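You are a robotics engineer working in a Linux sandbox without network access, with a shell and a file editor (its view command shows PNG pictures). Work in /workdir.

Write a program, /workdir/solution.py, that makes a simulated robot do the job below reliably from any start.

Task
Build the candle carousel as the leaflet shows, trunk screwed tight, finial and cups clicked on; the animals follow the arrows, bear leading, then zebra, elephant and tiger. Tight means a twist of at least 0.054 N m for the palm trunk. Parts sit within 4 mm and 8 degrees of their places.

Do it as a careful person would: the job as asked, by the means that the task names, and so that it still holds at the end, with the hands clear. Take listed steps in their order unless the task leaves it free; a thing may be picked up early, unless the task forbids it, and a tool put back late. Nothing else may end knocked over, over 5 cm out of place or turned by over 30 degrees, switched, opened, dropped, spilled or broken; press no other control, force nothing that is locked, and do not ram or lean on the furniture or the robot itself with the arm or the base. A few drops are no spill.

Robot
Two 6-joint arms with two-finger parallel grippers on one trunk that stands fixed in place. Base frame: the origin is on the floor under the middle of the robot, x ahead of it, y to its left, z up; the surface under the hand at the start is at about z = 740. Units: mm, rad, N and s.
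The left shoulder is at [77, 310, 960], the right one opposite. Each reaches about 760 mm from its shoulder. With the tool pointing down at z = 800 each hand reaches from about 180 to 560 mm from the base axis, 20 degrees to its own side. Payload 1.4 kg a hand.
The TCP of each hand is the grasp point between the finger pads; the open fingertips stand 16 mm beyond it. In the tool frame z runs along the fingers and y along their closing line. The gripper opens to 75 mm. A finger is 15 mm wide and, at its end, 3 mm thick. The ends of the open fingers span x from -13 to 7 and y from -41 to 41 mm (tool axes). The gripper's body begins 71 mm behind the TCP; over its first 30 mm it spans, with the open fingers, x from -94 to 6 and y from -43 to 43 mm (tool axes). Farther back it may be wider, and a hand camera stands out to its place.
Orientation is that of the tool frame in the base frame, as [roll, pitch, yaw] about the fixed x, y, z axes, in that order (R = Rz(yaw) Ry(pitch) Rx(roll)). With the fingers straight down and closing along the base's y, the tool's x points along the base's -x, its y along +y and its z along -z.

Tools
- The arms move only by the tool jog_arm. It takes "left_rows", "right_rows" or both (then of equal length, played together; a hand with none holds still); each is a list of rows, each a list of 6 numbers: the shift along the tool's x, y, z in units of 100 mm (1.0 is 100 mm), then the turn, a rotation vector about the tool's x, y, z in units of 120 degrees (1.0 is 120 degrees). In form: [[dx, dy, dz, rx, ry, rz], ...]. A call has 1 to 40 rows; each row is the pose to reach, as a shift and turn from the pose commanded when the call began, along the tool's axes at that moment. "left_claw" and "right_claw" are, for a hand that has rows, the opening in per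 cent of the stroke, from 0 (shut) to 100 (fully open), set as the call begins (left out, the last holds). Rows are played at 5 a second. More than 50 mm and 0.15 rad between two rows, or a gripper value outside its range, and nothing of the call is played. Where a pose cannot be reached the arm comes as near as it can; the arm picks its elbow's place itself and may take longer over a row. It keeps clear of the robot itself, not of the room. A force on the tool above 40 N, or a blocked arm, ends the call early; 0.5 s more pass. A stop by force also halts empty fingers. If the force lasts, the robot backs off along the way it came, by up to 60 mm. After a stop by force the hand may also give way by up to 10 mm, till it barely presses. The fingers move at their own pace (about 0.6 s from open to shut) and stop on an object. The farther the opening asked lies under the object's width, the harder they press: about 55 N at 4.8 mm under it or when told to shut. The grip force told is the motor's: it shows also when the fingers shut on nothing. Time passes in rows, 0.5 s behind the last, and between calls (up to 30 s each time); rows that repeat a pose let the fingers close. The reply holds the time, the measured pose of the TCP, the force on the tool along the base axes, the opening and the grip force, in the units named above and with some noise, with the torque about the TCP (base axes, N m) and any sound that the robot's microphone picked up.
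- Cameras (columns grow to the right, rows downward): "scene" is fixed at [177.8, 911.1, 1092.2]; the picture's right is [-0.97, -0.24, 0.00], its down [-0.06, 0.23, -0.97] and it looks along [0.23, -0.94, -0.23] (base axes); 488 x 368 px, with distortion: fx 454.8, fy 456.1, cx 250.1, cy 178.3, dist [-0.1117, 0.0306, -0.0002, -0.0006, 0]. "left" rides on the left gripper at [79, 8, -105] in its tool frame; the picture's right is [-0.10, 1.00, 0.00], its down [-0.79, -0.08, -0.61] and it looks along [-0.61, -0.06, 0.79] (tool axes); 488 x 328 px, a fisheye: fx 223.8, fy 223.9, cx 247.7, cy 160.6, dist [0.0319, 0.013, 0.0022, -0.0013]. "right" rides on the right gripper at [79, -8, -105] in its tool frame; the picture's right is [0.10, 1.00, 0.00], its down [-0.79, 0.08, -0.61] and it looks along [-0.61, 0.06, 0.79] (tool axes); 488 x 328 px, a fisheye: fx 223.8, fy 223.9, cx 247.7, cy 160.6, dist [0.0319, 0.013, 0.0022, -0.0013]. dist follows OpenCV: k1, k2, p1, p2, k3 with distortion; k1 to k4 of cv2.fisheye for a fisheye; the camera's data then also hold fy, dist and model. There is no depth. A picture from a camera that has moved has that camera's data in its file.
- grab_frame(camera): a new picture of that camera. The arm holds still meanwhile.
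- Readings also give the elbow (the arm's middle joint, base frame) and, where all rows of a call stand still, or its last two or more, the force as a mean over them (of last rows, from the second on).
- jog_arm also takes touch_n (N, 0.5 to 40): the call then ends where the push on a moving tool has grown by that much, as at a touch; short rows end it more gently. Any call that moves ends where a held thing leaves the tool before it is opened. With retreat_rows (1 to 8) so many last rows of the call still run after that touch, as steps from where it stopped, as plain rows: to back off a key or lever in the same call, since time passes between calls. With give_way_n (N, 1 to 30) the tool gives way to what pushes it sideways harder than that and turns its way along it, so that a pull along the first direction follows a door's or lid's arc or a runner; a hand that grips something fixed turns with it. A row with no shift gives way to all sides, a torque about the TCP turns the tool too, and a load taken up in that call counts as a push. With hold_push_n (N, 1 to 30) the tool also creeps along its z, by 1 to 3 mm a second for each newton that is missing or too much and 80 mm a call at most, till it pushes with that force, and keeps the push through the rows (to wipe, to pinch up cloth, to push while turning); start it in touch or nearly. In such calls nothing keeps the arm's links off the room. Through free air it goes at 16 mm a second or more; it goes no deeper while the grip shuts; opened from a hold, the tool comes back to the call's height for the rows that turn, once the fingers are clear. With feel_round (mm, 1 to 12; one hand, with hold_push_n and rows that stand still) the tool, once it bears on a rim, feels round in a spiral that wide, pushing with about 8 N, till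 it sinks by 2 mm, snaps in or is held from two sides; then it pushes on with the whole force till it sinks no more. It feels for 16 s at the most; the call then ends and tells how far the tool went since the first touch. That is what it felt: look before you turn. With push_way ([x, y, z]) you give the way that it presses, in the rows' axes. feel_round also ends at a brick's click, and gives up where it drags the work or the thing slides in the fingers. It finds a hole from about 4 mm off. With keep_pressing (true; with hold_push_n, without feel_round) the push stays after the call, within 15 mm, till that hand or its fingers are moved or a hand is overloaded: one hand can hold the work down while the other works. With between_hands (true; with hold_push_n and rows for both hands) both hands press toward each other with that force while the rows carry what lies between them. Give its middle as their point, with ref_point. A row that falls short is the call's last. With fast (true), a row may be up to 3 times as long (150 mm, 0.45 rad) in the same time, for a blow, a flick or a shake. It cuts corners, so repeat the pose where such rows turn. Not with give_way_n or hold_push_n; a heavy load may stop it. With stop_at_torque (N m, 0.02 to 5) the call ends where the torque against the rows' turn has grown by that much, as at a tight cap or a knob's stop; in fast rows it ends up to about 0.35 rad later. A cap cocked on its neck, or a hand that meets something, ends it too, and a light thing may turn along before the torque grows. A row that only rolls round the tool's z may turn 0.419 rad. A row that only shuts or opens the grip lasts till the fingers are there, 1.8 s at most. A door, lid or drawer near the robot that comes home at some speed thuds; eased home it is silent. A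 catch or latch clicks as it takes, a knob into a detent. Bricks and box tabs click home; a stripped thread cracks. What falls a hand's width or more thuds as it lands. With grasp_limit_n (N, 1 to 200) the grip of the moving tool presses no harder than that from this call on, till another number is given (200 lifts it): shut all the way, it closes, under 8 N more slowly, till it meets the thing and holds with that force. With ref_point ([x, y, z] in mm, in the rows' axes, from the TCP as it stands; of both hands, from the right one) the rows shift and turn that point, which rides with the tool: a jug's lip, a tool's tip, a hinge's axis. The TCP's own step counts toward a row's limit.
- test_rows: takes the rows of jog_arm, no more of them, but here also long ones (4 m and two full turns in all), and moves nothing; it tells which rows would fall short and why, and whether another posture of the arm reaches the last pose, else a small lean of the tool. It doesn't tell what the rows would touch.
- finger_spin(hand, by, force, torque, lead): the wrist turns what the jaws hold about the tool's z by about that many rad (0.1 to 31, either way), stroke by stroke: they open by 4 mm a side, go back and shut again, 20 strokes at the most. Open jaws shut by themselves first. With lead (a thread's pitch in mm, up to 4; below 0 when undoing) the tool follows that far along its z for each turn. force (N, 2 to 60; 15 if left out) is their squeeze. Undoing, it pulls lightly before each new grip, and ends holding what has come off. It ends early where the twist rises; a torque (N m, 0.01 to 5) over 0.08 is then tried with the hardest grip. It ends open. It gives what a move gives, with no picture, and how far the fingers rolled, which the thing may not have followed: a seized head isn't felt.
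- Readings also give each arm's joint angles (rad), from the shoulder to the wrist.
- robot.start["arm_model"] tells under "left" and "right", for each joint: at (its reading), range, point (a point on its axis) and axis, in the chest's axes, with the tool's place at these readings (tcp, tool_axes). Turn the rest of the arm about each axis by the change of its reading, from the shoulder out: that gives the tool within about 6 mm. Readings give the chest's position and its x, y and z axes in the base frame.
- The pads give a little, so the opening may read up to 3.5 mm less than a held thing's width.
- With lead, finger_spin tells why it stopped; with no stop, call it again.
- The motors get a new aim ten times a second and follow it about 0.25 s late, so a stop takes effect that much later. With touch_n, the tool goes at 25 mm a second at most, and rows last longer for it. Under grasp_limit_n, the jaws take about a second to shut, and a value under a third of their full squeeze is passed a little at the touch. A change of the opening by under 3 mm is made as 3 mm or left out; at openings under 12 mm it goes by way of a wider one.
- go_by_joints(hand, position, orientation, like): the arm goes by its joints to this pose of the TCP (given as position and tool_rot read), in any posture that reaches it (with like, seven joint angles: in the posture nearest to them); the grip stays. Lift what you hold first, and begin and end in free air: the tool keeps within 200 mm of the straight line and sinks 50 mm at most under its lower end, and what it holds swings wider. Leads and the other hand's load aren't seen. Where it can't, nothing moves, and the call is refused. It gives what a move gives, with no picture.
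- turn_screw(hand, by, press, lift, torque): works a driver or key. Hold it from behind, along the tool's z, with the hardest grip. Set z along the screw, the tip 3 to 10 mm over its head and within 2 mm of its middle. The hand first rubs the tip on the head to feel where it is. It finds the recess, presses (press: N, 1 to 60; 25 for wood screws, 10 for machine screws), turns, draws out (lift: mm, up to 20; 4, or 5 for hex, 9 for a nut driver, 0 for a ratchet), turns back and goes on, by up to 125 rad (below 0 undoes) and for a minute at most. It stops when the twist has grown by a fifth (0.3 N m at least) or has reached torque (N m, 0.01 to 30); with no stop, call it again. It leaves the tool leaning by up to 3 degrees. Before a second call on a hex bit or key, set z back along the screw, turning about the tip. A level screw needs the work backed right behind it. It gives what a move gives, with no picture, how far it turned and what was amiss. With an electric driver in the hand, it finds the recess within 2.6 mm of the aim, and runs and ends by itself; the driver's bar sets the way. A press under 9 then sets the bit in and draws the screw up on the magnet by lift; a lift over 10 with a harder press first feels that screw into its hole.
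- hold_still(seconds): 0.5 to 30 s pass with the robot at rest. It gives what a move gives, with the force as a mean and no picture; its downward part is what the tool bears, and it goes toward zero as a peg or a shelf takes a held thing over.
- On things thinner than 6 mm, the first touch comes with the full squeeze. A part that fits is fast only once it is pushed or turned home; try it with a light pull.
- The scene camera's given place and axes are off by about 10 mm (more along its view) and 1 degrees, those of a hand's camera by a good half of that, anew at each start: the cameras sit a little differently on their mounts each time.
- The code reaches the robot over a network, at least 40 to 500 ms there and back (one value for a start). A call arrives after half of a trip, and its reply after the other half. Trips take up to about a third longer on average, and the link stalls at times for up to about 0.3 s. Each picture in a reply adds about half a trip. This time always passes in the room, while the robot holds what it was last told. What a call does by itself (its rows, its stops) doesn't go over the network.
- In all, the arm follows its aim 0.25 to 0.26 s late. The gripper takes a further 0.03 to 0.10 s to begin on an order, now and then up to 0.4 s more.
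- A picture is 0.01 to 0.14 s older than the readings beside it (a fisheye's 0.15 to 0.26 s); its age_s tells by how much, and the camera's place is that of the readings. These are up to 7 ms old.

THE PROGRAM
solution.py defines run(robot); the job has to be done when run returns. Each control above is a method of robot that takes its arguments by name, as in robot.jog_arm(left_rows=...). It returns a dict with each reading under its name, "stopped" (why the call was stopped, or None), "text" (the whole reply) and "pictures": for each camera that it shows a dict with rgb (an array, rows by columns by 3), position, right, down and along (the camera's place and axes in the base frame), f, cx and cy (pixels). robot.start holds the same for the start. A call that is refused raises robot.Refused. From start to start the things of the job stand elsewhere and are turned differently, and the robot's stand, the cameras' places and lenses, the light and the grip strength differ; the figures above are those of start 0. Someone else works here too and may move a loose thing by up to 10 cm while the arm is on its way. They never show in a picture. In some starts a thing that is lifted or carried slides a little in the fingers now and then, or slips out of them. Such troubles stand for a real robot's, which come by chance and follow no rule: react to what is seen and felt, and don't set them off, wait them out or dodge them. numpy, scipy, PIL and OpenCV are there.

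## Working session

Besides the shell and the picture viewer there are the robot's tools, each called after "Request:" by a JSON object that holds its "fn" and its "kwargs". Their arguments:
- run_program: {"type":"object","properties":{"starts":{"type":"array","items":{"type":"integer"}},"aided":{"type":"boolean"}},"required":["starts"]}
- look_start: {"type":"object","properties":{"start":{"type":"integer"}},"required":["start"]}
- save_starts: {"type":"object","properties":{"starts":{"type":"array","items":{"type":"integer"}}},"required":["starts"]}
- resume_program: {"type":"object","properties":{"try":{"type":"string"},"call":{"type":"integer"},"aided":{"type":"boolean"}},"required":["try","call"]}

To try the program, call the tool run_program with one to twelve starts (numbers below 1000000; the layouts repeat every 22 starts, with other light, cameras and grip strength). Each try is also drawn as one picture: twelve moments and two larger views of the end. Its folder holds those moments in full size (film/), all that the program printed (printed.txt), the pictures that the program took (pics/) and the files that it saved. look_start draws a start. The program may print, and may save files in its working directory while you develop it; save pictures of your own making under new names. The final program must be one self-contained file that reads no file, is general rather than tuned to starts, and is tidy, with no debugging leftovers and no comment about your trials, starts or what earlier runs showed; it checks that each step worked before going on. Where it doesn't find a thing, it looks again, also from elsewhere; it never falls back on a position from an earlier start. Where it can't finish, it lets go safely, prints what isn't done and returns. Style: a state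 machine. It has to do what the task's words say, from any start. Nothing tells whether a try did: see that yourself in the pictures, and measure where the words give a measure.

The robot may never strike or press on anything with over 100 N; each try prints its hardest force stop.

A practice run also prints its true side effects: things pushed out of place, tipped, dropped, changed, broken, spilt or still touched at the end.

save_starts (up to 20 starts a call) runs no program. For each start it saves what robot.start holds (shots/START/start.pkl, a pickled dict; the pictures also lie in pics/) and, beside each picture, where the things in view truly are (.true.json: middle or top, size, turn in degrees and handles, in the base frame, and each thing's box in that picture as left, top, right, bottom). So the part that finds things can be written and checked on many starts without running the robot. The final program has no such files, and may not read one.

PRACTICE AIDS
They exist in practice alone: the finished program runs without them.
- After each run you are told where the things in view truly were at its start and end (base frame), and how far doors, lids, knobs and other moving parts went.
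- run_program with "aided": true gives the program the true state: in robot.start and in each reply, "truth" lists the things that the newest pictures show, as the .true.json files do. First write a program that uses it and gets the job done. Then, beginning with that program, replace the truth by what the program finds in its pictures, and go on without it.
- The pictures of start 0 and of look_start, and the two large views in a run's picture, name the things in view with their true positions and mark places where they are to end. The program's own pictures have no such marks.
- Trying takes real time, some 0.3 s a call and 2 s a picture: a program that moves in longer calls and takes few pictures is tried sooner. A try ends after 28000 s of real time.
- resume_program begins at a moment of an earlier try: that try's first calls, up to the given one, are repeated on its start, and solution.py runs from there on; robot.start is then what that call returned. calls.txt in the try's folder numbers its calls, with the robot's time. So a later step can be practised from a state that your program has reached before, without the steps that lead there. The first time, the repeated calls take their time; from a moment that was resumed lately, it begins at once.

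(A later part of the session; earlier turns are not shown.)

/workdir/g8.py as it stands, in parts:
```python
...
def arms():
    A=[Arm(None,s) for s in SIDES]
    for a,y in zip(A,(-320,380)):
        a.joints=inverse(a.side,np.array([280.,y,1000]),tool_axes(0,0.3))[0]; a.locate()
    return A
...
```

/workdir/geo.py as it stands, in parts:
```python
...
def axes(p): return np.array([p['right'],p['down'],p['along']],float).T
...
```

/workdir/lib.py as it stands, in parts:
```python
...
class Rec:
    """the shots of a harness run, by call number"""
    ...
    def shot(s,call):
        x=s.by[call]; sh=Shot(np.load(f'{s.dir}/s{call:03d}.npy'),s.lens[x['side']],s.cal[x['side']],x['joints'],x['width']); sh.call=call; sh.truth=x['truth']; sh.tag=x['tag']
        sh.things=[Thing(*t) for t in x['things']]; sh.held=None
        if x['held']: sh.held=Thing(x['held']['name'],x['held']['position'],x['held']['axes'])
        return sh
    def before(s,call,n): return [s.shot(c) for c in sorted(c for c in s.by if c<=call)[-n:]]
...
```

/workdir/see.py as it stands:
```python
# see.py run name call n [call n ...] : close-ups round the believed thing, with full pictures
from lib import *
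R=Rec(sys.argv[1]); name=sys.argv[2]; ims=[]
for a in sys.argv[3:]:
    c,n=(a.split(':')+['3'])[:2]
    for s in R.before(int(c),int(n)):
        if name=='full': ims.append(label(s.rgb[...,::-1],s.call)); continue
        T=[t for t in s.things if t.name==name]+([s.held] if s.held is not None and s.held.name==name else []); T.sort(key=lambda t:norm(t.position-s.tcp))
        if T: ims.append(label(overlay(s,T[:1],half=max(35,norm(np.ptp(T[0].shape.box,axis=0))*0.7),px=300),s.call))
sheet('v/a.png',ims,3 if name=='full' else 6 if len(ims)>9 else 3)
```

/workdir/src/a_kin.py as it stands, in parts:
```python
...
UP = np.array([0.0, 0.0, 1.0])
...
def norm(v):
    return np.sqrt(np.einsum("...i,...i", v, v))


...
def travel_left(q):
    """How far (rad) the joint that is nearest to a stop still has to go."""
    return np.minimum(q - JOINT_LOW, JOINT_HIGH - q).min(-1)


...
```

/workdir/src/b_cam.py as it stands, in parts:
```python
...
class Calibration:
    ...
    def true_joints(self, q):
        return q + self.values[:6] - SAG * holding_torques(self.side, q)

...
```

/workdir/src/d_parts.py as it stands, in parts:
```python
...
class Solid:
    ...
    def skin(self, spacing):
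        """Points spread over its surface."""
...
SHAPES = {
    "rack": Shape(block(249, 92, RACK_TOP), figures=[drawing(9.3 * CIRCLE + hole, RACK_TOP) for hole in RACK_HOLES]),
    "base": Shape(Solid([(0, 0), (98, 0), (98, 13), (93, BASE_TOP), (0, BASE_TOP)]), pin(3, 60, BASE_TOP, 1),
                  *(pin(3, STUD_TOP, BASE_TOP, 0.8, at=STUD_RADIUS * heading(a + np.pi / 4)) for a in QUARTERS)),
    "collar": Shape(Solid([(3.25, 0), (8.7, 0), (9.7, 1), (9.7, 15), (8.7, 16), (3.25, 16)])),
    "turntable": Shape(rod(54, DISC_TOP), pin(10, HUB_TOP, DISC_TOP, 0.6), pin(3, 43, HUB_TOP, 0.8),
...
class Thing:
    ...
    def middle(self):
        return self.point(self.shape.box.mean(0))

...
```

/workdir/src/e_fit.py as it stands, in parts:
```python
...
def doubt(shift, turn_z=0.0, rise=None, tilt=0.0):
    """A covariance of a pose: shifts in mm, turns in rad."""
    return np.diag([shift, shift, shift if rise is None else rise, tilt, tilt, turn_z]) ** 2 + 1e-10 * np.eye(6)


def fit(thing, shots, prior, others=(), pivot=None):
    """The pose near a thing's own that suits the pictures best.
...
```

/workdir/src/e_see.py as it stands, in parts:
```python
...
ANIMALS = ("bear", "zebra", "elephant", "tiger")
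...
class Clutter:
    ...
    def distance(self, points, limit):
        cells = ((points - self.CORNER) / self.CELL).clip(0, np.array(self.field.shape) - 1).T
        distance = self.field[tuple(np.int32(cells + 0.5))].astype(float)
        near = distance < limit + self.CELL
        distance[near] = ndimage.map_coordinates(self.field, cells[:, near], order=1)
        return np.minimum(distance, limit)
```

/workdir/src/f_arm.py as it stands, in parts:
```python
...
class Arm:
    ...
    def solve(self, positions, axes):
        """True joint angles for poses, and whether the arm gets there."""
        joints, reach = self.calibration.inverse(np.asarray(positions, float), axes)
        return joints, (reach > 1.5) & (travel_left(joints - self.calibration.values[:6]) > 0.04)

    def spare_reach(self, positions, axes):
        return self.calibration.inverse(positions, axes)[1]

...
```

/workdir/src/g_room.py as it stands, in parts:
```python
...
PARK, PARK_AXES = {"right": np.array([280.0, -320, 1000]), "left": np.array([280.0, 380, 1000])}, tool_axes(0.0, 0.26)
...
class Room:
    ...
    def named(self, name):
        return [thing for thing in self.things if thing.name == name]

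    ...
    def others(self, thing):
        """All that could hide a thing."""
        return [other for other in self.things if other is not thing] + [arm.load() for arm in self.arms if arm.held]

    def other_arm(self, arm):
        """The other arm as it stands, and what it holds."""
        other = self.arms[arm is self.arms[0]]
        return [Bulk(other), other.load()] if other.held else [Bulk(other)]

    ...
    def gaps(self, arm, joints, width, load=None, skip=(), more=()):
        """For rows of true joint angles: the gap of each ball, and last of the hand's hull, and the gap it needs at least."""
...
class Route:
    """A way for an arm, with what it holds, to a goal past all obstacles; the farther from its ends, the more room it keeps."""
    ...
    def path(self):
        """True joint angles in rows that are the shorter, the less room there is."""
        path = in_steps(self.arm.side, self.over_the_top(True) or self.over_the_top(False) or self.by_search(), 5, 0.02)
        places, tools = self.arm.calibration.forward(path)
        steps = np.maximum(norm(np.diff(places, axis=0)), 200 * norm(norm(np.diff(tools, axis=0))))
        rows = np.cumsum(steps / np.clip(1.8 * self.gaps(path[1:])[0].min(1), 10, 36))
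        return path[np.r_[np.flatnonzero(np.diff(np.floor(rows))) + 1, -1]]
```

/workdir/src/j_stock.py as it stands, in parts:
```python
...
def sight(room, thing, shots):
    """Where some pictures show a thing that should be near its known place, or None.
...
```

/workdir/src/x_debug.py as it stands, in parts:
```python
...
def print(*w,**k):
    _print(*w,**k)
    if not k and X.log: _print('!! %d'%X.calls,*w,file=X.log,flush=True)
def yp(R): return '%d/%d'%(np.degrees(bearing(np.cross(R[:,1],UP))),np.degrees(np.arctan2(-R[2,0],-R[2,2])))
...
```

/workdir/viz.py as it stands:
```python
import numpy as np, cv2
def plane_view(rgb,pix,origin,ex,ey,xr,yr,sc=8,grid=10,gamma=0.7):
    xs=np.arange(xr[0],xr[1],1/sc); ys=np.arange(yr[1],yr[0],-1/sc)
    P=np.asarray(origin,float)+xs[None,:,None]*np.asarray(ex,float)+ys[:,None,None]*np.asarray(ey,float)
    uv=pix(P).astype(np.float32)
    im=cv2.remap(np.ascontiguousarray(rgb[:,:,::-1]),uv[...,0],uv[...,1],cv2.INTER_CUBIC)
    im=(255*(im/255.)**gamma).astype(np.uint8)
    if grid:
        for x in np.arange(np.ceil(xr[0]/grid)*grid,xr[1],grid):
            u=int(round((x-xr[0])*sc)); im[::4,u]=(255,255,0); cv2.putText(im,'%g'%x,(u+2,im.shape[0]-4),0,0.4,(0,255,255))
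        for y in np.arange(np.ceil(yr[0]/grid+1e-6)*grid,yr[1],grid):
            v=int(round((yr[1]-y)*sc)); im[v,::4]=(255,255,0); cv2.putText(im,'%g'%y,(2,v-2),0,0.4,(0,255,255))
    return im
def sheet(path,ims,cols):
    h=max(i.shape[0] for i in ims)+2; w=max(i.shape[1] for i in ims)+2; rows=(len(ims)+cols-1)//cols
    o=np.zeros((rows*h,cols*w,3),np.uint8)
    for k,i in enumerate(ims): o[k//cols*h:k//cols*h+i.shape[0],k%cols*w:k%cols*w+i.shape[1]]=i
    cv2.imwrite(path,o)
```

```bash
cd /workdir && cat > h25.py <<'E'
from lib import *
for run,name in (('057_start129','zebra'),('057_start131','zebra'),('057_start136','bear')):
    R=Rec(run); last=None
    for c in sorted(R.by):
        T=[(t['centre'],t['tilt'],t['yaw'],t.get('foot_top_z')) for t in R.by[c]['truth'] or [] if t['name'].endswith(name)]
        if T and T!=last and c>150: print(run,c,R.by[c]['tag'],T); last=T
E
python h25.py; cat h15.py
```

```text
057_start129 155 pick [([397.0, 200.0, 763.0], 0, 31.0, [740.0, 786.0])]
057_start129 216 pick [([396.0, 201.0, 789.0], 1, 30.0, [765.0, 812.0])]
057_start129 227 search [([468.0, 153.0, 747.0], 93, 81.0, [738.0, 756.0])]
057_start129 252 pick [([458.0, 161.0, 773.0], 92, 24.0, [763.0, 783.0])]
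057_start129 254 set_down [([362.0, -42.0, 774.0], 91, -107.0, [765.0, 782.0])]
057_start129 267 pick [([361.0, -42.0, 747.0], 93, -107.0, [738.0, 756.0])]
057_start129 302 pick [([358.0, -47.0, 772.0], 94, -120.0, [762.0, 781.0])]
057_start129 305 recover [([341.0, -49.0, 770.0], 70, -162.0, [752.0, 788.0])]
057_start129 307 recover [([341.0, -49.0, 770.0], 70, -162.0, [752.0, 787.0])]
057_start129 320 pick [([341.0, -49.0, 747.0], 93, -164.0, [738.0, 756.0])]
057_start129 333 pick [([337.0, -49.0, 772.0], 93, -175.0, [762.0, 781.0])]
057_start129 335 set_down [([352.0, -51.0, 775.0], 87, -60.0, [764.0, 785.0])]
057_start129 350 pick [([350.0, -51.0, 747.0], 93, -60.0, [738.0, 756.0])]
057_start129 368 pick [([372.0, -39.0, 747.0], 93, -131.0, [738.0, 756.0])]
057_start129 404 pick [([388.0, -64.0, 747.0], 93, 161.0, [738.0, 756.0])]
057_start129 522 pick [([375.0, -82.0, 747.0], 93, 100.0, [738.0, 756.0])]
057_start129 565 pick [([339.0, -80.0, 747.0], 93, 12.0, [738.0, 756.0])]
057_start129 617 pick [([341.0, -57.0, 747.0], 93, -49.0, [738.0, 756.0])]
057_start129 733 pick [([363.0, -45.0, 773.0], 93, -109.0, [764.0, 783.0])]
057_start129 735 set_down [([367.0, -44.0, 764.0], 84, -108.0, [749.0, 778.0])]
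057_start131 151 pick [([318.0, -225.0, 763.0], 0, 88.0, [740.0, 786.0])]
057_start131 232 pick [([319.0, -225.0, 787.0], 0, 88.0, [764.0, 810.0])]
057_start131 244 search [([404.0, -95.0, 747.0], 93, 31.0, [738.0, 756.0])]
057_start131 285 pick [([398.0, -67.0, 747.0], 93, -32.0, [738.0, 756.0])]
057_start131 377 pick [([407.0, -56.0, 771.0], 93, -86.0, [761.0, 781.0])]
057_start131 379 set_down [([399.0, -292.0, 770.0], 55, 156.0, [740.0, 800.0])]
057_start131 382 set_down [([399.0, -292.0, 770.0], 54, 156.0, [740.0, 800.0])]
057_start131 392 pick [([440.0, -306.0, 756.0], 152, -25.0, [726.0, 785.0])]
057_start136 151 pick [([384.0, 103.0, 758.0], 0, -11.0, [740.0, 776.0])]
057_start136 156 pick [([385.0, 105.0, 786.0], 1, -12.0, [767.0, 804.0])]
057_start136 166 search [([507.0, 21.0, 760.0], 153, 117.0, [735.0, 785.0])]
# h15.py run x y z half call:n ... : close-ups round a point
from lib import *
R=Rec(sys.argv[1]); p=np.array(list(map(float,sys.argv[2:5]))); half=float(sys.argv[5]); ims=[]
for a in sys.argv[6:]:
    c,n=a.split(':')
    S=[s for s in R.before(int(c),int(n)) if in_view(s,p[None])[0]]; S.sort(key=lambda s:norm(s.place-p))
    for s in S[:4]:
        t=Thing('collar',p-8*UP); ims.append(label(overlay(s,[t],half=half,px=300,dots=False),s.call))
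sheet('v/%s.png'%os.environ.get('O','a'),ims,4)
```

```bash
cd /workdir && sed -n 120,244p src/d_parts.py
```

```text
    def __init__(self, *solids, figures=(), sheets=np.zeros((0, 3, 3)), bulk=()):
        self.solids, self.opaque, self.sheets = solids + bulk, solids, sheets
        rims = [[[p, r, UP, -UP] for a, b in zip(rim, rim[1:]) for p, r in cut(a, b - a)] for rim in sheets]
        self.edges = np.vstack([s.edges for s in solids] + list(figures) + rims)
        bend = (self.edges[:, 2] * self.edges[:, 3]).sum(1)
        self.sharp = (bend < 0.8) | (np.arange(len(bend)) >= sum(len(s.edges) for s in solids))
        self.box = np.array([np.min([s.box[0] for s in self.solids], 0), np.max([s.box[1] for s in self.solids], 0)])
        self.height = self.box[1, 2]
        self.skins = [s.skin(6 + norm(np.ptp(self.box, axis=0)) / 25) for s in self.solids]
        self.skin = np.vstack(self.skins)

    def distance(self, points):
        return np.min([s.distance(points) for s in self.solids], 0)

    def hides(self, points, ways):
        """Which points it hides from a camera that lies these ways from them."""
        sight = points[:, None] + ways[:, None] * SIGHT_STEPS[:, None]
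        near = ((sight > self.box[0]) & (sight < self.box[1])).all(-1)
        near[near] = np.min([s.distance(sight[near]) for s in self.opaque], 0) < -0.2
        return near.any(1) | screened(self.sheets, points, ways)


def screened(sheets, points, ways):
    """Which of some rays meet a thin sheet."""
    middles = np.repeat(sheets.mean(1), sheets.shape[1], 0)
    a, b = (corners.reshape(-1, 3) - middles for corners in (sheets, np.roll(sheets, 1, 1)))
    to_plane = np.linalg.inv(np.stack([a, b, np.cross(a, b)], -1) + 1e-6 * np.eye(3))
    starts, runs = (points - middles[:, None]) @ to_plane.mT, ways @ to_plane.mT
    lengths = -starts[..., 2] / (runs[..., 2] + 1e-12)
    u, v, _ = np.moveaxis(starts + lengths[..., None] * runs, -1, 0)
    return ((lengths > 2) & (u >= 0) & (v >= 0) & (u + v <= 1)).any(0)


def animal(outline):
    return Shape(block(30, 16, 8), Solid(outline, 6.0))


QUARTERS = np.arange(4) * np.pi / 2
BASE_TOP, STUD_RADIUS, STUD_TOP = 18.0, 78.0, 27.0
DISC_TOP, POCKET_FLOOR, POCKET_RADIUS, HUB_TOP = 11.0, 4.0, 36.0, 33.5
WOOD_TOP = 68.0
RACK_TOP, RACK_FLOOR = 18.0, 8.0
POCKET = np.array([[-8.3, -15.3], [8.3, -15.3], [8.3, 15.3], [-8.3, 15.3]]) + [POCKET_RADIUS, 0]

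RACK_HOLES = np.array([[x, -25.0] for x in (-102.5, -52.5, -2.5, 47.5)])
CIRCLE = np.array([heading(a)[:2] for a in np.arange(20) * np.pi / 10])
LEAF = [(8.5, 2.9, 6.8), (13, 5.6, 9), (19, 6.8, 9.9), (27, 5.2, 8), (35.6, 0.3, 2.6)]
BLADE = [(11.5, 4.5, 9), (60.2, 14.7, 9), (64.3, 13.8, 9), (66, 11.2, 9)]

SHAPES = {
    "rack": Shape(block(249, 92, RACK_TOP), figures=[drawing(9.3 * CIRCLE + hole, RACK_TOP) for hole in RACK_HOLES]),
    "base": Shape(Solid([(0, 0), (98, 0), (98, 13), (93, BASE_TOP), (0, BASE_TOP)]), pin(3, 60, BASE_TOP, 1),
                  *(pin(3, STUD_TOP, BASE_TOP, 0.8, at=STUD_RADIUS * heading(a + np.pi / 4)) for a in QUARTERS)),
    "collar": Shape(Solid([(3.25, 0), (8.7, 0), (9.7, 1), (9.7, 15), (8.7, 16), (3.25, 16)])),
    "turntable": Shape(rod(54, DISC_TOP), pin(10, HUB_TOP, DISC_TOP, 0.6), pin(3, 43, HUB_TOP, 0.8),
                       figures=[drawing(POCKET @ rot_z(a)[:2, :2].T, DISC_TOP) for a in QUARTERS]),
    "bear": animal([(-14.3, 8), (-5.5, 8), (-5, 15), (3, 15.5), (3.5, 8), (12, 8), (11.5, 20), (22, 23), (22.2, 25),
                    (20.5, 28.5), (16.5, 30), (15, 35), (12, 35.3), (10, 32.5), (4, 35.5), (-8, 34.8), (-15.3, 30.5),
                    (-16.5, 18.5)]),
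    "zebra": animal([(-14, 8), (-8.8, 8), (-8, 21.2), (5.8, 21.2), (6.6, 8), (11.2, 8), (11.5, 24.2), (14.4, 34),
                     (19.6, 30.5), (22, 33.2), (12.2, 45.5), (4.7, 33), (-11, 33), (-13.8, 31), (-16.2, 26),
                     (-17.2, 19.3), (-14.3, 21.2)]),
    "elephant": animal([(-15, 8), (-7.2, 8), (-6.5, 17.3), (2.2, 17.2), (2.5, 8), (9.6, 8), (10, 23.2), (15.6, 24.2),
                        (17.4, 11.7), (21, 11.7), (22.2, 22.7), (20.5, 33.5), (15.2, 39.8), (8.4, 40.4), (3.5, 37.5),
                        (-8.2, 37.8), (-15, 33.5), (-17.4, 24.7)]),
    "tiger": animal([(-13.5, 8), (-7.9, 8), (-6.9, 17.2), (6.7, 17.2), (7.7, 8), (13.3, 8), (13.4, 21.5), (19, 22.5),
                     (22, 25.5), (21.3, 29.5), (18, 32), (16.5, 34.5), (11, 29.5), (-12.5, 28.7), (-16, 27.8),
                     (-18.4, 35.6), (-20.7, 34.6), (-18.4, 25.3), (-14.5, 22.8)]),
    "trunk": Shape(rod(8.5, WOOD_TOP), pin(3, 130, WOOD_TOP, 1)),
    "crown": Shape(tube(8, 3.3, 22), sheets=vanes(6, LEAF, 0.0), bulk=(rod(36, 9, plain=True),)),
    "fan": Shape(tube(11, 3.3, 28), sheets=vanes(8, BLADE, 0.36), bulk=(rod(66, 13, plain=True),)),
    "finial": Shape(Solid([(3.2, 0), (9, 0), (9, 3), (6, 4.5), (6, 7), (8, 10), (9.7, 12.7), (10.2, 15.5), (9.7, 18.3),
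                           (8, 21.2), (5.5, 23.4), (2.8, 25.2), (0, 27.5), (0, 10), (3.2, 10)])),
    "cup": Shape(Solid([(3.2, 0), (8.2, 0), (8.2, 11), (14, 12.5), (14, 13.7), (8.7, 12.8), (8.7, 30), (6.9, 30), (6.9, 14), (0, 14),
                        (0, 10), (3.2, 10)])),
    "candle": Shape(Solid([(0, 0), (5.3, 0), (6.3, 1.5), (6.3, 54), (1.8, 62), (0, 62)])),
}
MANNED_TURNTABLE = Shape(rod(54, DISC_TOP, plain=True), rod(46, 48, plain=True))
# On the trunk these two spin freely, so their vanes count as discs.
SEATED_SHAPES = {"crown": Shape(*SHAPES["crown"].solids), "fan": Shape(*SHAPES["fan"].solids, pin(3, 38, 28, 1))}


class Thing:
    """A shape at a place."""

    def __init__(self, name, position, axes=np.eye(3), shape=None):
        self.name, self.position, self.axes = name, np.array(position, float), axes
        self.shape = shape or SHAPES[name]
        self.seat, self.fast, self.sought = None, False, False

    def point(self, local):
        return self.position + np.asarray(local, float) @ self.axes.T

    def middle(self):
        return self.point(self.shape.box.mean(0))

    def yaw(self):
        return bearing(self.axes[:, 0])

    def moved(self, position=None, axes=None):
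        return Thing(self.name, self.position if position is None else position,
                     self.axes if axes is None else axes, self.shape)

    def take(self, other):
        """Adopts another's pose."""
        self.position, self.axes = other.position, other.axes

    def bounds(self):
        skin = self.axes @ self.shape.skin.T
        return self.position + skin.min(1) - 1, self.position + skin.max(1) + 1

    def hides(self, points, ways):
        return self.shape.hides((points - self.position) @ self.axes, ways @ self.axes)

    def distance(self, points, limit):
        """How far each of some points lies outside it, up to the limit."""
        limit, near = np.broadcast_to(limit, len(points)), np.arange(len(points))
        low, high = self.bounds()
        for k in (2, 1, 0):
            near = near[np.abs(points[near, k] - (low[k] + high[k]) / 2) < (high[k] - low[k]) / 2 + limit[near]]
        distance = limit.astype(float)
        if len(near):
            distance[near] = np.minimum(self.shape.distance((points[near] - self.position) @ self.axes), limit[near])
        return distance
```

```bash
cd /workdir && cat > h26.py <<'E'
from lib import *
im=np.full((520,1400,3),255,np.uint8)
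for k,n in enumerate(ANIMALS):
    for j,s in enumerate(SHAPES[n].solids):
        P=s.skin(0.7)
        for p in P[::1]: cv2.circle(im,(int(175+350*k+6*p[0]),int(330-6*p[2])),1,((0,0,200),(0,0,0),(0,150,0))[j%3],-1)
        for p in P[::1]: cv2.circle(im,(int(175+350*k+6*p[0]),int(440-6*p[1])),1,((0,0,200),(0,0,0),(0,150,0))[j%3],-1)
    for z in range(0,50,10): cv2.putText(im,str(z),(350*k,330-6*z),0,.4,(200,0,0)); im[330-6*z,350*k:350*k+350:5]=(200,0,0)
    for x in range(-20,30,10): im[::5,175+350*k+6*x]=(200,0,0)
cv2.imwrite('v/b.png',im)
E
python h26.py; python h15.py 057_start136 507 21 760 50 172:4 246:30
```

```text
(no output)
```

View /workdir/v/b.png

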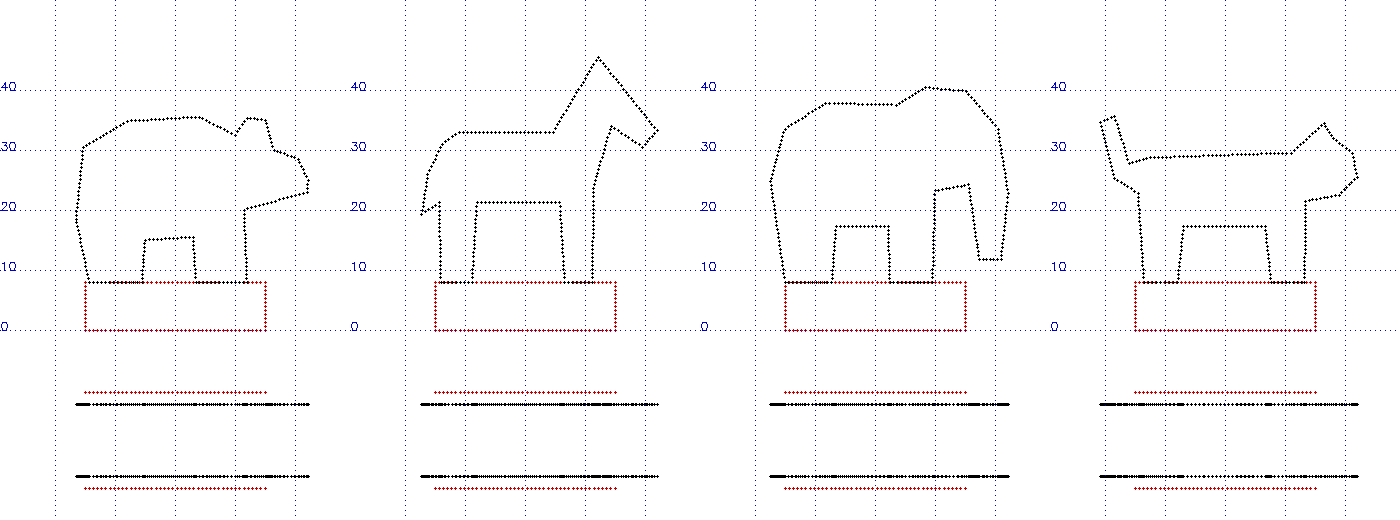

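View /workdir/v/a.png

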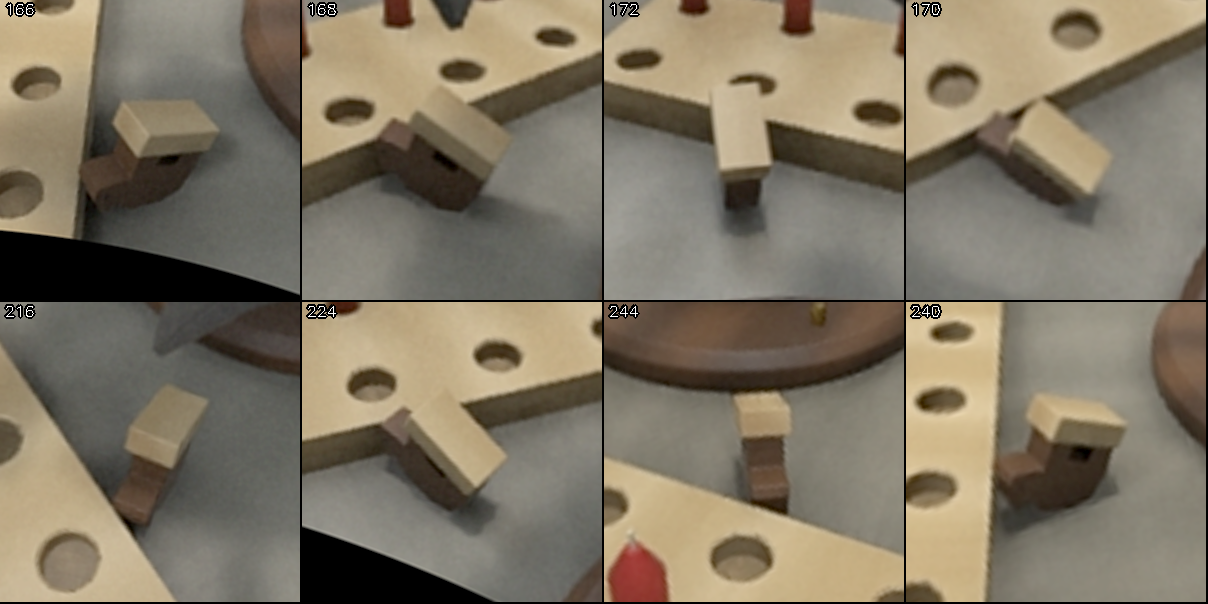

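```bash
cd /workdir && cat src/f_arm.py | sed -n 1,213p
```

```text
# -------------------------------------------------------------------- arms

STIFFNESS = np.array([82, 100, 60, 9, 9, 6.5])           # of the joints' motors, N m per rad
FRICTION = np.array([5, 9, 12, 13, 7, 6]) * 1e-3         # how far a moving joint usually trails its aim, rad
STEP = np.array([0.8, 0.9, 1.0, 1.2, 1.5, 3.0]) * 1e-3   # smaller joint moves are not worth trying
FIRST_JOINT = np.eye(6)[0]
EASY_REACH = 14.0   # with less reach to spare an arm does not stand still enough for pictures, mm


class Trouble(Exception):
    """A step did not go as it should."""


class OutOfReach(Trouble):
    """A hand has no way to a pose."""


class FellShort(OutOfReach):
    """The robot has ended a move short of its goal, to keep clear of itself."""


class Link:
    """The robot's controls; keeps the arms' readings and counts the clicks that were heard."""

    def __init__(self, robot):
        self.robot, self.clicks = robot, 0
        self.arms = [Arm(self, side) for side in SIDES]
        for arm in self.arms:
            arm.read(robot.start)

    def call(self, control, **arguments):
        try:
            reply = getattr(self.robot, control)(**arguments)
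        except self.robot.Refused as refusal:
            raise Trouble(f"{control} was refused: {refusal}") from refusal
        if "t" in reply:
            self.clicks += "snap" in (reply.get("heard") or "")
            for arm in self.arms:
                arm.read(reply)
        return reply


class Arm:
    """Moves one hand to true poses, making up for its calibration, softness and friction."""

    caution = 0.0  # DBG

    def __init__(self, link, side):
        self.link, self.side, self.calibration = link, side, Calibration(side)
        self.joints, self.goal, self.play, self.camera_ahead = None, None, 0.0, 0.0
        self.lag = np.array([-FRICTION, FRICTION]) / 2
        self.way = np.zeros(6, int)
        self.held = None     # the part in the fingers, placed in the tool's axes
        self.caution = 0.0   # how much farther than usual it keeps from the rest of the robot, mm

    def read(self, reply):
        q, way = reply[self.side + "_joint angles"], 1 if self.side == "right" else -1
        joints = np.array([way * q[0], q[1], q[3] - np.pi / 2, q[4] - np.pi / 2, -way * (q[5] - np.pi / 2), -way * q[6]])
        if self.joints is None:
            self.joints, self.aim = joints, joints
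        self.play = np.clip(self.play - (joints[0] - self.joints[0]), -PLAY, PLAY)
        self.joints, self.width = joints, reply[self.side + "_width"]
        self.force = np.array(reply[self.side + "_contact_force"])  # DBG
        self.locate()

    def locate(self):
        self.true_joints = self.calibration.true_joints(self.joints + FIRST_JOINT * self.play)
        self.tcp, self.tool = self.calibration.forward(self.true_joints)

    def load(self):
        """The held part at its place in the room."""
        return self.held.moved(self.tcp + self.tool @ self.held.position, self.tool @ self.held.axes)

    def solve(self, positions, axes):
        """True joint angles for poses, and whether the arm gets there."""
        joints, reach = self.calibration.inverse(np.asarray(positions, float), axes)
        return joints, (reach > 1.5) & (travel_left(joints - self.calibration.values[:6]) > 0.04)

    def spare_reach(self, positions, axes):
        return self.calibration.inverse(positions, axes)[1]

    def within_reach(self, positions, axes, spare=4.0):
        """Places of the TCP, drawn toward the shoulder as far as they must be to leave some reach to spare."""
        lack = np.maximum(spare - self.spare_reach(positions, axes), 0)
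        return positions + 1.2 * lack[..., None] * unit((SHOULDER[self.side] - positions) * [1, 1, 0])

    def line(self, position, axes, pace):
        """True joint angles along a straight line to a pose, in steps of pace mm."""
        twist = turn_between(self.tool, axes)
        count = int(max(1, np.ceil(norm(position - self.tcp) / pace), np.ceil(norm(twist) / 0.1)))
        shares = np.arange(1, count + 1)[:, None] / count
        path, reached = self.solve(self.tcp + (position - self.tcp) * shares, turn(twist * shares) @ self.tool)
        if not reached[-1]:
            raise OutOfReach(f"the {self.side} hand cannot reach {np.round(position)}")
        return path

    def drive(self, aims, opening=None):
        """Plays motor aims, in rows that the robot takes."""
        claw = {} if opening is None else {self.side + "_claw": float(np.clip(opening / 0.75, 0, 100))}
        aims = in_steps(self.side, np.vstack([self.aim, aims]), 45, 0.14)
        for first in range(0, len(aims), 40):
            origin, axes = forward(self.side, self.aim)
            places, tools = forward(self.side, aims[first:first + 40])
            rows = np.c_[(places - origin) @ axes / 100, turn_between(np.eye(3), axes.T @ tools) / np.radians(120)]
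            reply = self.link.call("jog_arm", **{self.side + "_rows": rows.tolist()}, **claw)
            self.aim = aims[first:first + 40][-1]
            if reply["stopped"] or "out of reach" in reply["text"]:
                self.aim, self.goal = self.joints, (self.tcp, self.tool)
                if reply["stopped"]:
                    raise Trouble(reply["stopped"])
                self.caution = min(self.caution + 6, 18)
                raise FellShort(f"the {self.side} hand fell short")

    def give(self, true_joints, push):
        """How far the motors' aims must lead for the tool to push down with so many newtons."""
        return -push * jacobian(self.side, true_joints)[..., 2, :] / 1000 * (1 / STIFFNESS + SAG)

    def skid(self, position, axes, point):
        """How hard a point of the hand pushes sideways, for each newton downward, where it is held up on a way straight down."""
        shifts = jacobian(self.side, self.solve(position, axes)[0], point)[:3]
        force = np.linalg.solve(shifts * (1 / STIFFNESS + SAG) @ shifts.T, -UP)
        return force * [1, 1, 0] / -force[2]

    def follow(self, path, push=0.0, learn=True):
        """Goes through true joint angles, each joint led by its friction, and pushing down with so many newtons."""
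        self.goal = self.calibration.forward(path[-1])
        at, aim, aims, moved = self.joints + FIRST_JOINT * self.play, self.aim, [], np.zeros(6, bool)
        for wanted in self.calibration.motor_joints(path):
            moving = np.abs(wanted - at) > STEP
            self.way = np.where(moving, wanted > at, self.way)
            lead = self.lag[self.way, range(6)] + FIRST_JOINT * (2 * self.way - 1) * PLAY
            at, aim, moved = np.where(moving, wanted, at), np.where(moving, wanted + lead, aim), moved | moving
            aims.append(aim)
        if push:
            aims = list(np.array(aims) + self.give(path, push)) + aims[-1:]
        self.drive(aims + aims[-1:])
        if learn and not push and self.spare_reach(*self.goal) > 25:
            seen = np.clip(self.aim - self.joints, -3 * FRICTION, 3 * FRICTION)
            self.lag[self.way, range(6)] += 0.4 * moved * (seen - self.lag[self.way, range(6)])

    def glide(self, position, axes=None, pace=15.0, learn=True):
        self.follow(self.line(position, self.goal[1] if axes is None else axes, pace), learn=learn)

    def settle(self, tolerance, tries=3):
        goal = self.goal
        tolerance *= 1 + 4 * np.exp(-self.spare_reach(*goal) / 4)
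        for _ in range(tries):
            if norm((goal[0] - self.tcp) * [1, 1, 0.5]) > tolerance:
                self.glide(*goal)
        return self.tcp - goal[0]

    def relax(self):
        """Takes back whatever the motors lead by beyond their friction."""
        easy = np.clip(self.aim, self.joints - 0.7 * FRICTION, self.joints + 0.7 * FRICTION)
        self.drive(np.linspace(self.aim, easy, 4)[[1, 2, 3, 3]])

    def nudge(self, push):
        """Pushes straight down from where the tool is, and stays where that gets it."""
        lower = self.solve(self.tcp - 3 * UP, self.goal[1])[0]
        aim = self.joints + lower - self.true_joints + self.give(lower, push)
        self.drive(np.linspace(self.aim, aim, 3)[[1, 2, 2, 2, 2]])
        self.relax()
        self.goal = self.tcp, self.goal[1]

    def grip(self, opening):
        self.drive([self.aim], opening)

    def anchor(self):
        """Commands the pose that the hand has, in free air, by the robot's own means, so that the motors' aim is known."""
        aim = self.joints
        position, axes = forward(self.side, aim)
        self.link.call("go_by_joints", hand=self.side, position=position.tolist(),
                       orientation=Rotation.from_matrix(axes).as_euler("xyz").tolist())
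        self.aim, self.goal = aim, (self.tcp, self.tool)

    def swing(self, position, axes):
        """Goes straight by its joints to a pose, high over everything."""
        self.follow(in_steps(self.side, [self.true_joints, self.solve(position, axes)[0]], 44, 0.13), learn=False)

    def measure_mount(self, reply):
        """Notes how far the place that is told for the camera lies ahead of the usual one."""
        picture = reply["pictures"][self.side]
        self.camera_ahead = (tool_of_picture(self.side, picture)[0] - reply[self.side + "_position"]) @ picture["along"]

    def look(self):
        """A picture, taken anew if the arm was not yet at rest; its camera's place is steadier than the readings."""
        for _ in range(4):
            picture = self.link.call("grab_frame", camera=self.side)["pictures"][self.side]
            position, axes = tool_of_picture(self.side, picture)
            position -= self.camera_ahead * np.asarray(picture["along"])
            if norm(position - forward(self.side, self.joints)[0]) < 2.5:
                break
            trace("moving", position - forward(self.side, self.joints)[0])
            self.link.call("hold_still", seconds=0.5)
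        joints = inverse(self.side, position, axes)[0] + FIRST_JOINT * self.play
        return Shot(picture["rgb"], Lens(picture), self.calibration, joints, self.width)


def in_steps(side, corners, shift, swing):
    """Joint angles on the way from the first of some corners through the others, in bounded steps of tool and joints."""
    steps = []
    for start, end in zip(corners, corners[1:]):
        count = int(np.abs(end - start)[:3].max() / swing * 1.3) + 1
        while True:
            between = np.linspace(start, end, count + 1)
            places, tools = forward(side, between)
            excess = max(norm(np.diff(places, axis=0)).max() / shift, norm(turn_between(tools[:-1], tools[1:])).max() / swing)
            if excess <= 1:
                break
            count = int(np.ceil(count * excess))
        steps.append(between[1:])
    return np.vstack(steps)
```

```bash
cd /workdir && cat > h27.py <<'E'
from lib import *
import lib,time
R=Rec('057_start130'); room=R.room(1027); s=R.shot(1027)
room.things=[t for t in room.things if t.name!='cup' or t.seat]+[t for t in s.things if t.name=='cup' and not any(norm(t.position-o.position)<8 for o in room.things if o.seat)]
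arm=[a for a in room.arms if a.side==s.side][0]; arm.true_joints=s.true_joints if hasattr(s,'true_joints') else arm.calibration.true_joints(s.joints)
arm.tcp,arm.tool,arm.width=s.tcp,s.tool,s.width; print(arm.tcp,arm.width)
for w in (arm.width,75):
    g,l=room.gaps(arm,arm.true_joints[None],w); print(w,g.min(),np.sort(g[0])[:8])
goal=arm.solve(PARK['right'],PARK_AXES)[0]
for w in (arm.width,75):
    t0=time.time()
    try: print(w,len(Route(room,arm,goal,w).path()),time.time()-t0)
    except Trouble as e: print(w,e,time.time()-t0)
print('-----')
R=Rec('057_start131'); 
for call in (315,336,261):
    room=R.room(call); z=room.named('zebra')[0]; S=R.before(call,5)
    print(call,[(s.call,s.tag) for s in S])
    for sub in (S,S[2:]):
        seen=sight(room,z,sub); last=fit(seen,S[-1:],doubt(1.0),room.others(z)); l3=fit(seen,S[-1:],doubt(3.0),room.others(z))
        print('  ',len(sub),seen.middle(),seen.axes[:,1],'%.2f last %.2f %.0f'%(seen.match,last.match,last.evidence),'l3 %.2f'%l3.match,l3.position-seen.position)
E
python h27.py; python see.py 057_start131 zebra 315:5
```

```text
[ 557.34 -103.29  812.52] 25.5
25.5 7.523242950439453 [ 7.52  8.86 10.08 10.56 11.5  11.72 12.31 12.71]
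75 -1.5 [-1.5 -1.5 -1.5 -1.5 -1.5 -1.5 -1.5 -1.5]
25.5 no way for the right hand 6.439939022064209
75 no way for the right hand 6.445410490036011
-----
315 [(306, 'pick'), (308, 'pick'), (311, 'pick'), (313, 'pick'), (315, 'pick')]
   5 [392.37 -66.28 747.86] [-0.04 -0.05  1.  ] 0.73 last 0.39 68 l3 0.42 [1.25 1.02 7.37]
   3 [391.36 -67.12 748.11] [-0.04 -0.05  1.  ] 0.69 last 0.38 69 l3 0.42 [2.01 1.45 7.16]
336 [(327, 'pick'), (329, 'pick'), (332, 'pick'), (334, 'pick'), (336, 'pick')]
   5 [392.21 -66.43 747.3 ] [-0.03 -0.05  1.  ] 0.74 last 0.52 68 l3 0.54 [-0.68 -0.82 -0.75]
   3 [391.67 -66.82 747.45] [-0.03 -0.05  1.  ] 0.72 last 0.56 66 l3 0.52 [-1.37 -2.36 -0.29]
261 [(252, 'pick'), (254, 'pick'), (257, 'pick'), (259, 'pick'), (261, 'pick')]
   5 [399.05 -97.41 747.45] [ 0.04 -0.06  1.  ] 0.76 last 0.75 132 l3 0.75 [-0.56  0.7  -1.17]
   3 [399.59 -98.77 747.84] [ 0.04 -0.06  1.  ] 0.76 last 0.75 132 l3 0.75 [-0.69  1.35 -1.21]
```

```bash
cd /workdir && tail -5 runs/057_start130/log.txt; tail -5 runs/057_start130/calls.txt | cut -c1-300; cat > h27.py <<'E'
from lib import *
import lib,time
R=Rec('057_start130'); room=R.room(1027); s=R.shot(1027)
room.things=[t for t in room.things if t.name!='cup' or t.seat]+[t for t in s.things if t.name=='cup' and not any(norm(t.position-o.position)<8 for o in room.things if o.seat)]
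print([(t.name,t.position) for t in room.things])
arm=[a for a in room.arms if a.side==s.side][0]; arm.true_joints=s.true_joints if hasattr(s,'true_joints') else arm.calibration.true_joints(s.joints)
arm.tcp,arm.tool,arm.width=s.tcp,s.tool,s.width; print(arm.tcp,arm.width,arm.true_joints,lib.yp(arm.tool),[a.tcp for a in room.arms],arm.spare_reach(arm.tcp,arm.tool),travel_left(arm.true_joints))
for dz in (0,10,20,40,80,120):
    j,ok=arm.solve(arm.tcp+dz*UP,arm.tool)
    g,l=room.gaps(arm,j[None],arm.width,more=room.other_arm(arm)); print(dz,ok,arm.spare_reach(arm.tcp+dz*UP,arm.tool),g.min(),g.argmin(),len(l),j)
E
python h27.py
```

```text
  1043 sight base [ 498.7 -154.5  740. ] moved [0. 0. 0.] [0. 0. 0.] 0.00 0.00
!! 1043 find_carousel: the base is not where it was
1043 t2026 cpu611 FINISH cup
!! 1045 not done: cup, candle, candle, candle, candle
  1045 END t2061 cpu611
1041 1969.7 s hold_still
1042 1998.6 s hold_still
1043 2026.0 s hold_still
1044 2060.3 s jog_arm
1045 2061.1 s go_by_joints
[('base', array([ 500.58, -157.66,  740.03])), ('rack', array([531.22,  41.07, 740.02])), ('candle', array([579.88,  65.16, 747.89])), ('candle', array([529.65,  66.32, 747.91])), ('candle', array([429.42,  68.66, 747.89])), ('candle', array([479.52,  67.54, 747.92])), ('collar', array([ 500.58, -157.66,  758.03])), ('turntable', array([ 500.58, -157.66,  774.03])), ('bear', array([ 485.76, -124.86,  778.03])), ('zebra', array([ 533.39, -142.84,  778.03])), ('elephant', array([ 515.41, -190.47,  778.03])), ('tiger', array([ 467.78, -172.49,  778.03])), ('trunk', array([ 500.58, -157.66,  808.03])), ('crown', array([ 500.58, -157.66,  878.03])), ('fan', array([ 500.58, -157.66,  900.03])), ('finial', array([ 500.58, -157.66,  929.03])), ('cup', array([ 437.38, -203.38,  758.03])),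 ('cup', array([454.86, -94.47, 758.03])), ('cup', array([ 546.3 , -220.86,  758.03])), ('cup', array([ 560.23, -109.69,  758.03]))]
[ 557.34 -103.29  812.52] 25.5 [ 0.54  1.23 -0.88 -0.43 -0.35  1.76] 131/-21 [array([ 557.34, -103.29,  812.52]), array([398.69,  24.  , 845.74])] 13.230007315267926 0.30143388830413764
0 True 13.230007315267926 -46.0 155 161 [ 0.54  1.23 -0.88 -0.43 -0.35  1.76]
10 True 11.896075185856546 -45.22023053764119 155 161 [ 0.54  1.22 -0.9  -0.4  -0.35  1.76]
20 True 10.367961889470848 -42.728412615886384 155 161 [ 0.54  1.21 -0.93 -0.37 -0.35  1.76]
40 True 6.7364025363494875 -36.312500702400584 155 161 [ 0.54  1.21 -1.01 -0.29 -0.35  1.76]
80 False -2.76722643264236 -24.624276536014236 156 161 [ 0.54  1.29 -1.33 -0.05 -0.35  1.76]
120 False -15.11939569295805 -3.6988487851878915 156 161 [ 0.54  1.22 -1.33  0.03 -0.35  1.76]
```

View /workdir/v/a.png

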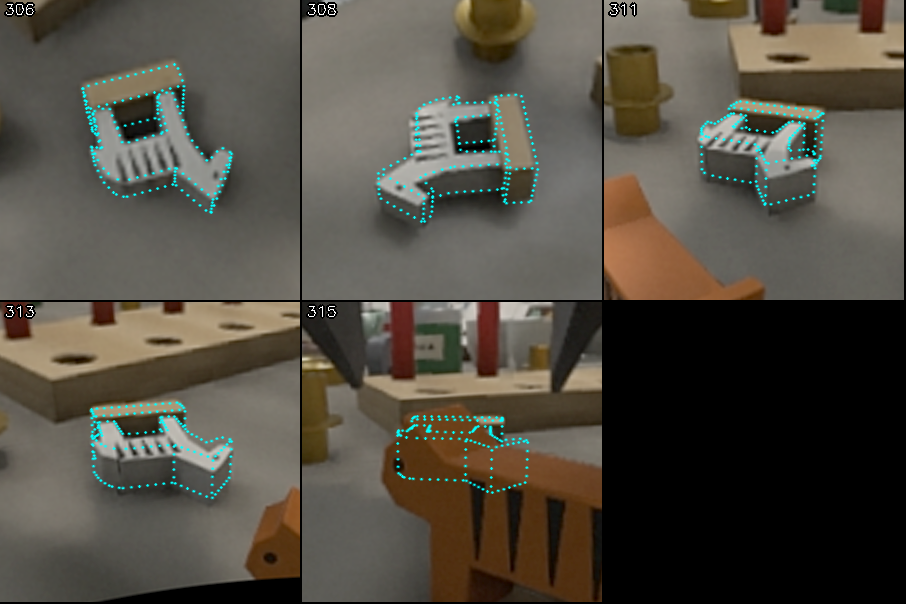

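```bash
cd /workdir && grep -n "SIGHT_STEPS" src/*.py | head; cat > h27.py <<'E'
from lib import *
import lib,time
R=Rec('057_start130'); room=R.room(1027); s=R.shot(1027)
room.things=[t for t in room.things if t.name!='cup' or t.seat]+[t for t in s.things if t.name=='cup' and not any(norm(t.position-o.position)<8 for o in room.things if o.seat)]
arm=[a for a in room.arms if a.side==s.side][0]; arm.true_joints=s.true_joints if hasattr(s,'true_joints') else arm.calibration.true_joints(s.joints)
o=room.arms[1]; o.true_joints=o.solve(PARK['left'],PARK_AXES)[0]; o.tcp,o.tool=PARK['left'],PARK_AXES
arm.tcp,arm.tool,arm.width=s.tcp,s.tool,s.width; print(arm.tcp,arm.width,arm.true_joints,lib.yp(arm.tool),[a.tcp for a in room.arms],arm.spare_reach(arm.tcp,arm.tool),travel_left(arm.true_joints))
for dz in (0,10,20,40,80,120):
    j,ok=arm.solve(arm.tcp+dz*UP,arm.tool)
    g,l=room.gaps(arm,j[None],arm.width,more=room.other_arm(arm)); print(dz,ok,arm.spare_reach(arm.tcp+dz*UP,arm.tool),g.min(),g.argmin(),len(l),j)
goal=arm.solve(PARK['right'],PARK_AXES)[0]
for w in (arm.width,75):
    t0=time.time()
    try: print(w,len(Route(room,arm,goal,w).path()),time.time()-t0)
    except Trouble as e: print(w,e,time.time()-t0)
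E
python h27.py
cat > h28.py <<'E'
from lib import *
for n in ANIMALS:
    foot,body=SHAPES[n].solids
    g=np.stack(np.meshgrid(np.arange(-25,25,.5),np.arange(-8,8,1)+.5,np.arange(0,50,.5)),-1).reshape(-1,3)
    P=g[SHAPES[n].distance(g)<0]; c=P.mean(0)[[0,2]]
    H=cv2.convexHull(np.float32(SHAPES[n].skin if 0 else np.vstack([s.skin(0.5) for s in SHAPES[n].solids])[:,[0,2]]))[:,0]
    H=cv2.approxPolyDP(H,0.15,True)[:,0]
    o=[]
    for a,b in zip(H,np.roll(H,-1,0)):
        L=norm(b-a); t=(c-a)@(b-a)/L; nrm=np.array([(b-a)[1],-(b-a)[0]])/L; nrm*=np.sign(nrm@(a-c))
        if -1<t<L+1: o.append('%.0f (len %.0f margin %.1f h %.1f)'%(np.degrees(np.arctan2(nrm[0],-nrm[1]))%360,L,min(t,L-t),nrm@(a-c)))
    print(n,c,o)
E
python h28.py
```

```text
src/d_parts.py:4:SIGHT_STEPS = np.cumsum(np.r_[1.0, np.geomspace(0.9, 11, 24)])   # where a line of sight is tried for what hides a point
src/d_parts.py:137:        sight = points[:, None] + ways[:, None] * SIGHT_STEPS[:, None]
src/e_fit.py:32:        aside = offsets - ways * np.clip((offsets * ways).sum(1), 0, SIGHT_STEPS[-1])[:, None]
[ 557.34 -103.29  812.52] 25.5 [ 0.54  1.23 -0.88 -0.43 -0.35  1.76] 131/-21 [array([ 557.34, -103.29,  812.52]), array([ 280.,  380., 1000.])] 13.230007315267926 0.30143388830413764
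0 True 13.230007315267926 7.523242950439453 135 161 [ 0.54  1.23 -0.88 -0.43 -0.35  1.76]
10 True 11.896075185856546 -1.0 135 161 [ 0.54  1.22 -0.9  -0.4  -0.35  1.76]
20 True 10.367961889470848 -11.0 135 161 [ 0.54  1.21 -0.93 -0.37 -0.35  1.76]
40 True 6.7364025363494875 -10.25 134 161 [ 0.54  1.21 -1.01 -0.29 -0.35  1.76]
80 False -2.76722643264236 -1.5 19 161 [ 0.54  1.29 -1.33 -0.05 -0.35  1.76]
120 False -15.11939569295805 -1.5 0 161 [ 0.54  1.22 -1.33  0.03 -0.35  1.76]
25.5 29 0.8692495822906494
75 no way for the right hand 5.370140552520752
bear [ 0.34 17.37] ['0 (len 30 margin 14.7 h 17.4)', '73 (len 24 margin 11.7 h 19.1)', '116 (len 4 margin 1.2 h 23.0)', '130 (len 9 margin 4.0 h 22.6)', '183 (len 12 margin 4.7 h 17.9)', '210 (len 8 margin 1.7 h 19.3)', '264 (len 12 margin 0.5 h 16.9)', '275 (len 19 margin 2.5 h 16.7)']
zebra [ 0.91 18.49] ['0 (len 30 margin 14.1 h 18.5)', '78 (len 34 margin 15.2 h 17.6)', '129 (len 16 margin 1.6 h 25.7)', '208 (len 26 margin 3.6 h 18.4)', '244 (len 6 margin 0.6 h 18.7)', '262 (len 7 margin 1.9 h 18.0)', '277 (len 19 margin 2.9 h 17.9)']
elephant [ 1.32 19.75] ['0 (len 30 margin 13.7 h 19.8)', '63 (len 13 margin 1.8 h 21.2)', '84 (len 11 margin 5.2 h 20.4)', '99 (len 11 margin 0.3 h 21.1)', '130 (len 8 margin 1.8 h 23.5)', '189 (len 17 margin 6.6 h 19.3)', '212 (len 8 margin 1.6 h 20.3)', '255 (len 9 margin 0.2 h 19.4)', '276 (len 25 margin 6.7 h 18.2)']
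tiger [ 0.67 15.72] ['0 (len 30 margin 14.3 h 15.7)', '75 (len 26 margin 11.4 h 18.0)', '134 (len 7 margin 2.6 h 24.4)', '178 (len 35 margin 15.2 h 19.3)', '279 (len 35 margin 13.0 h 18.0)']
```

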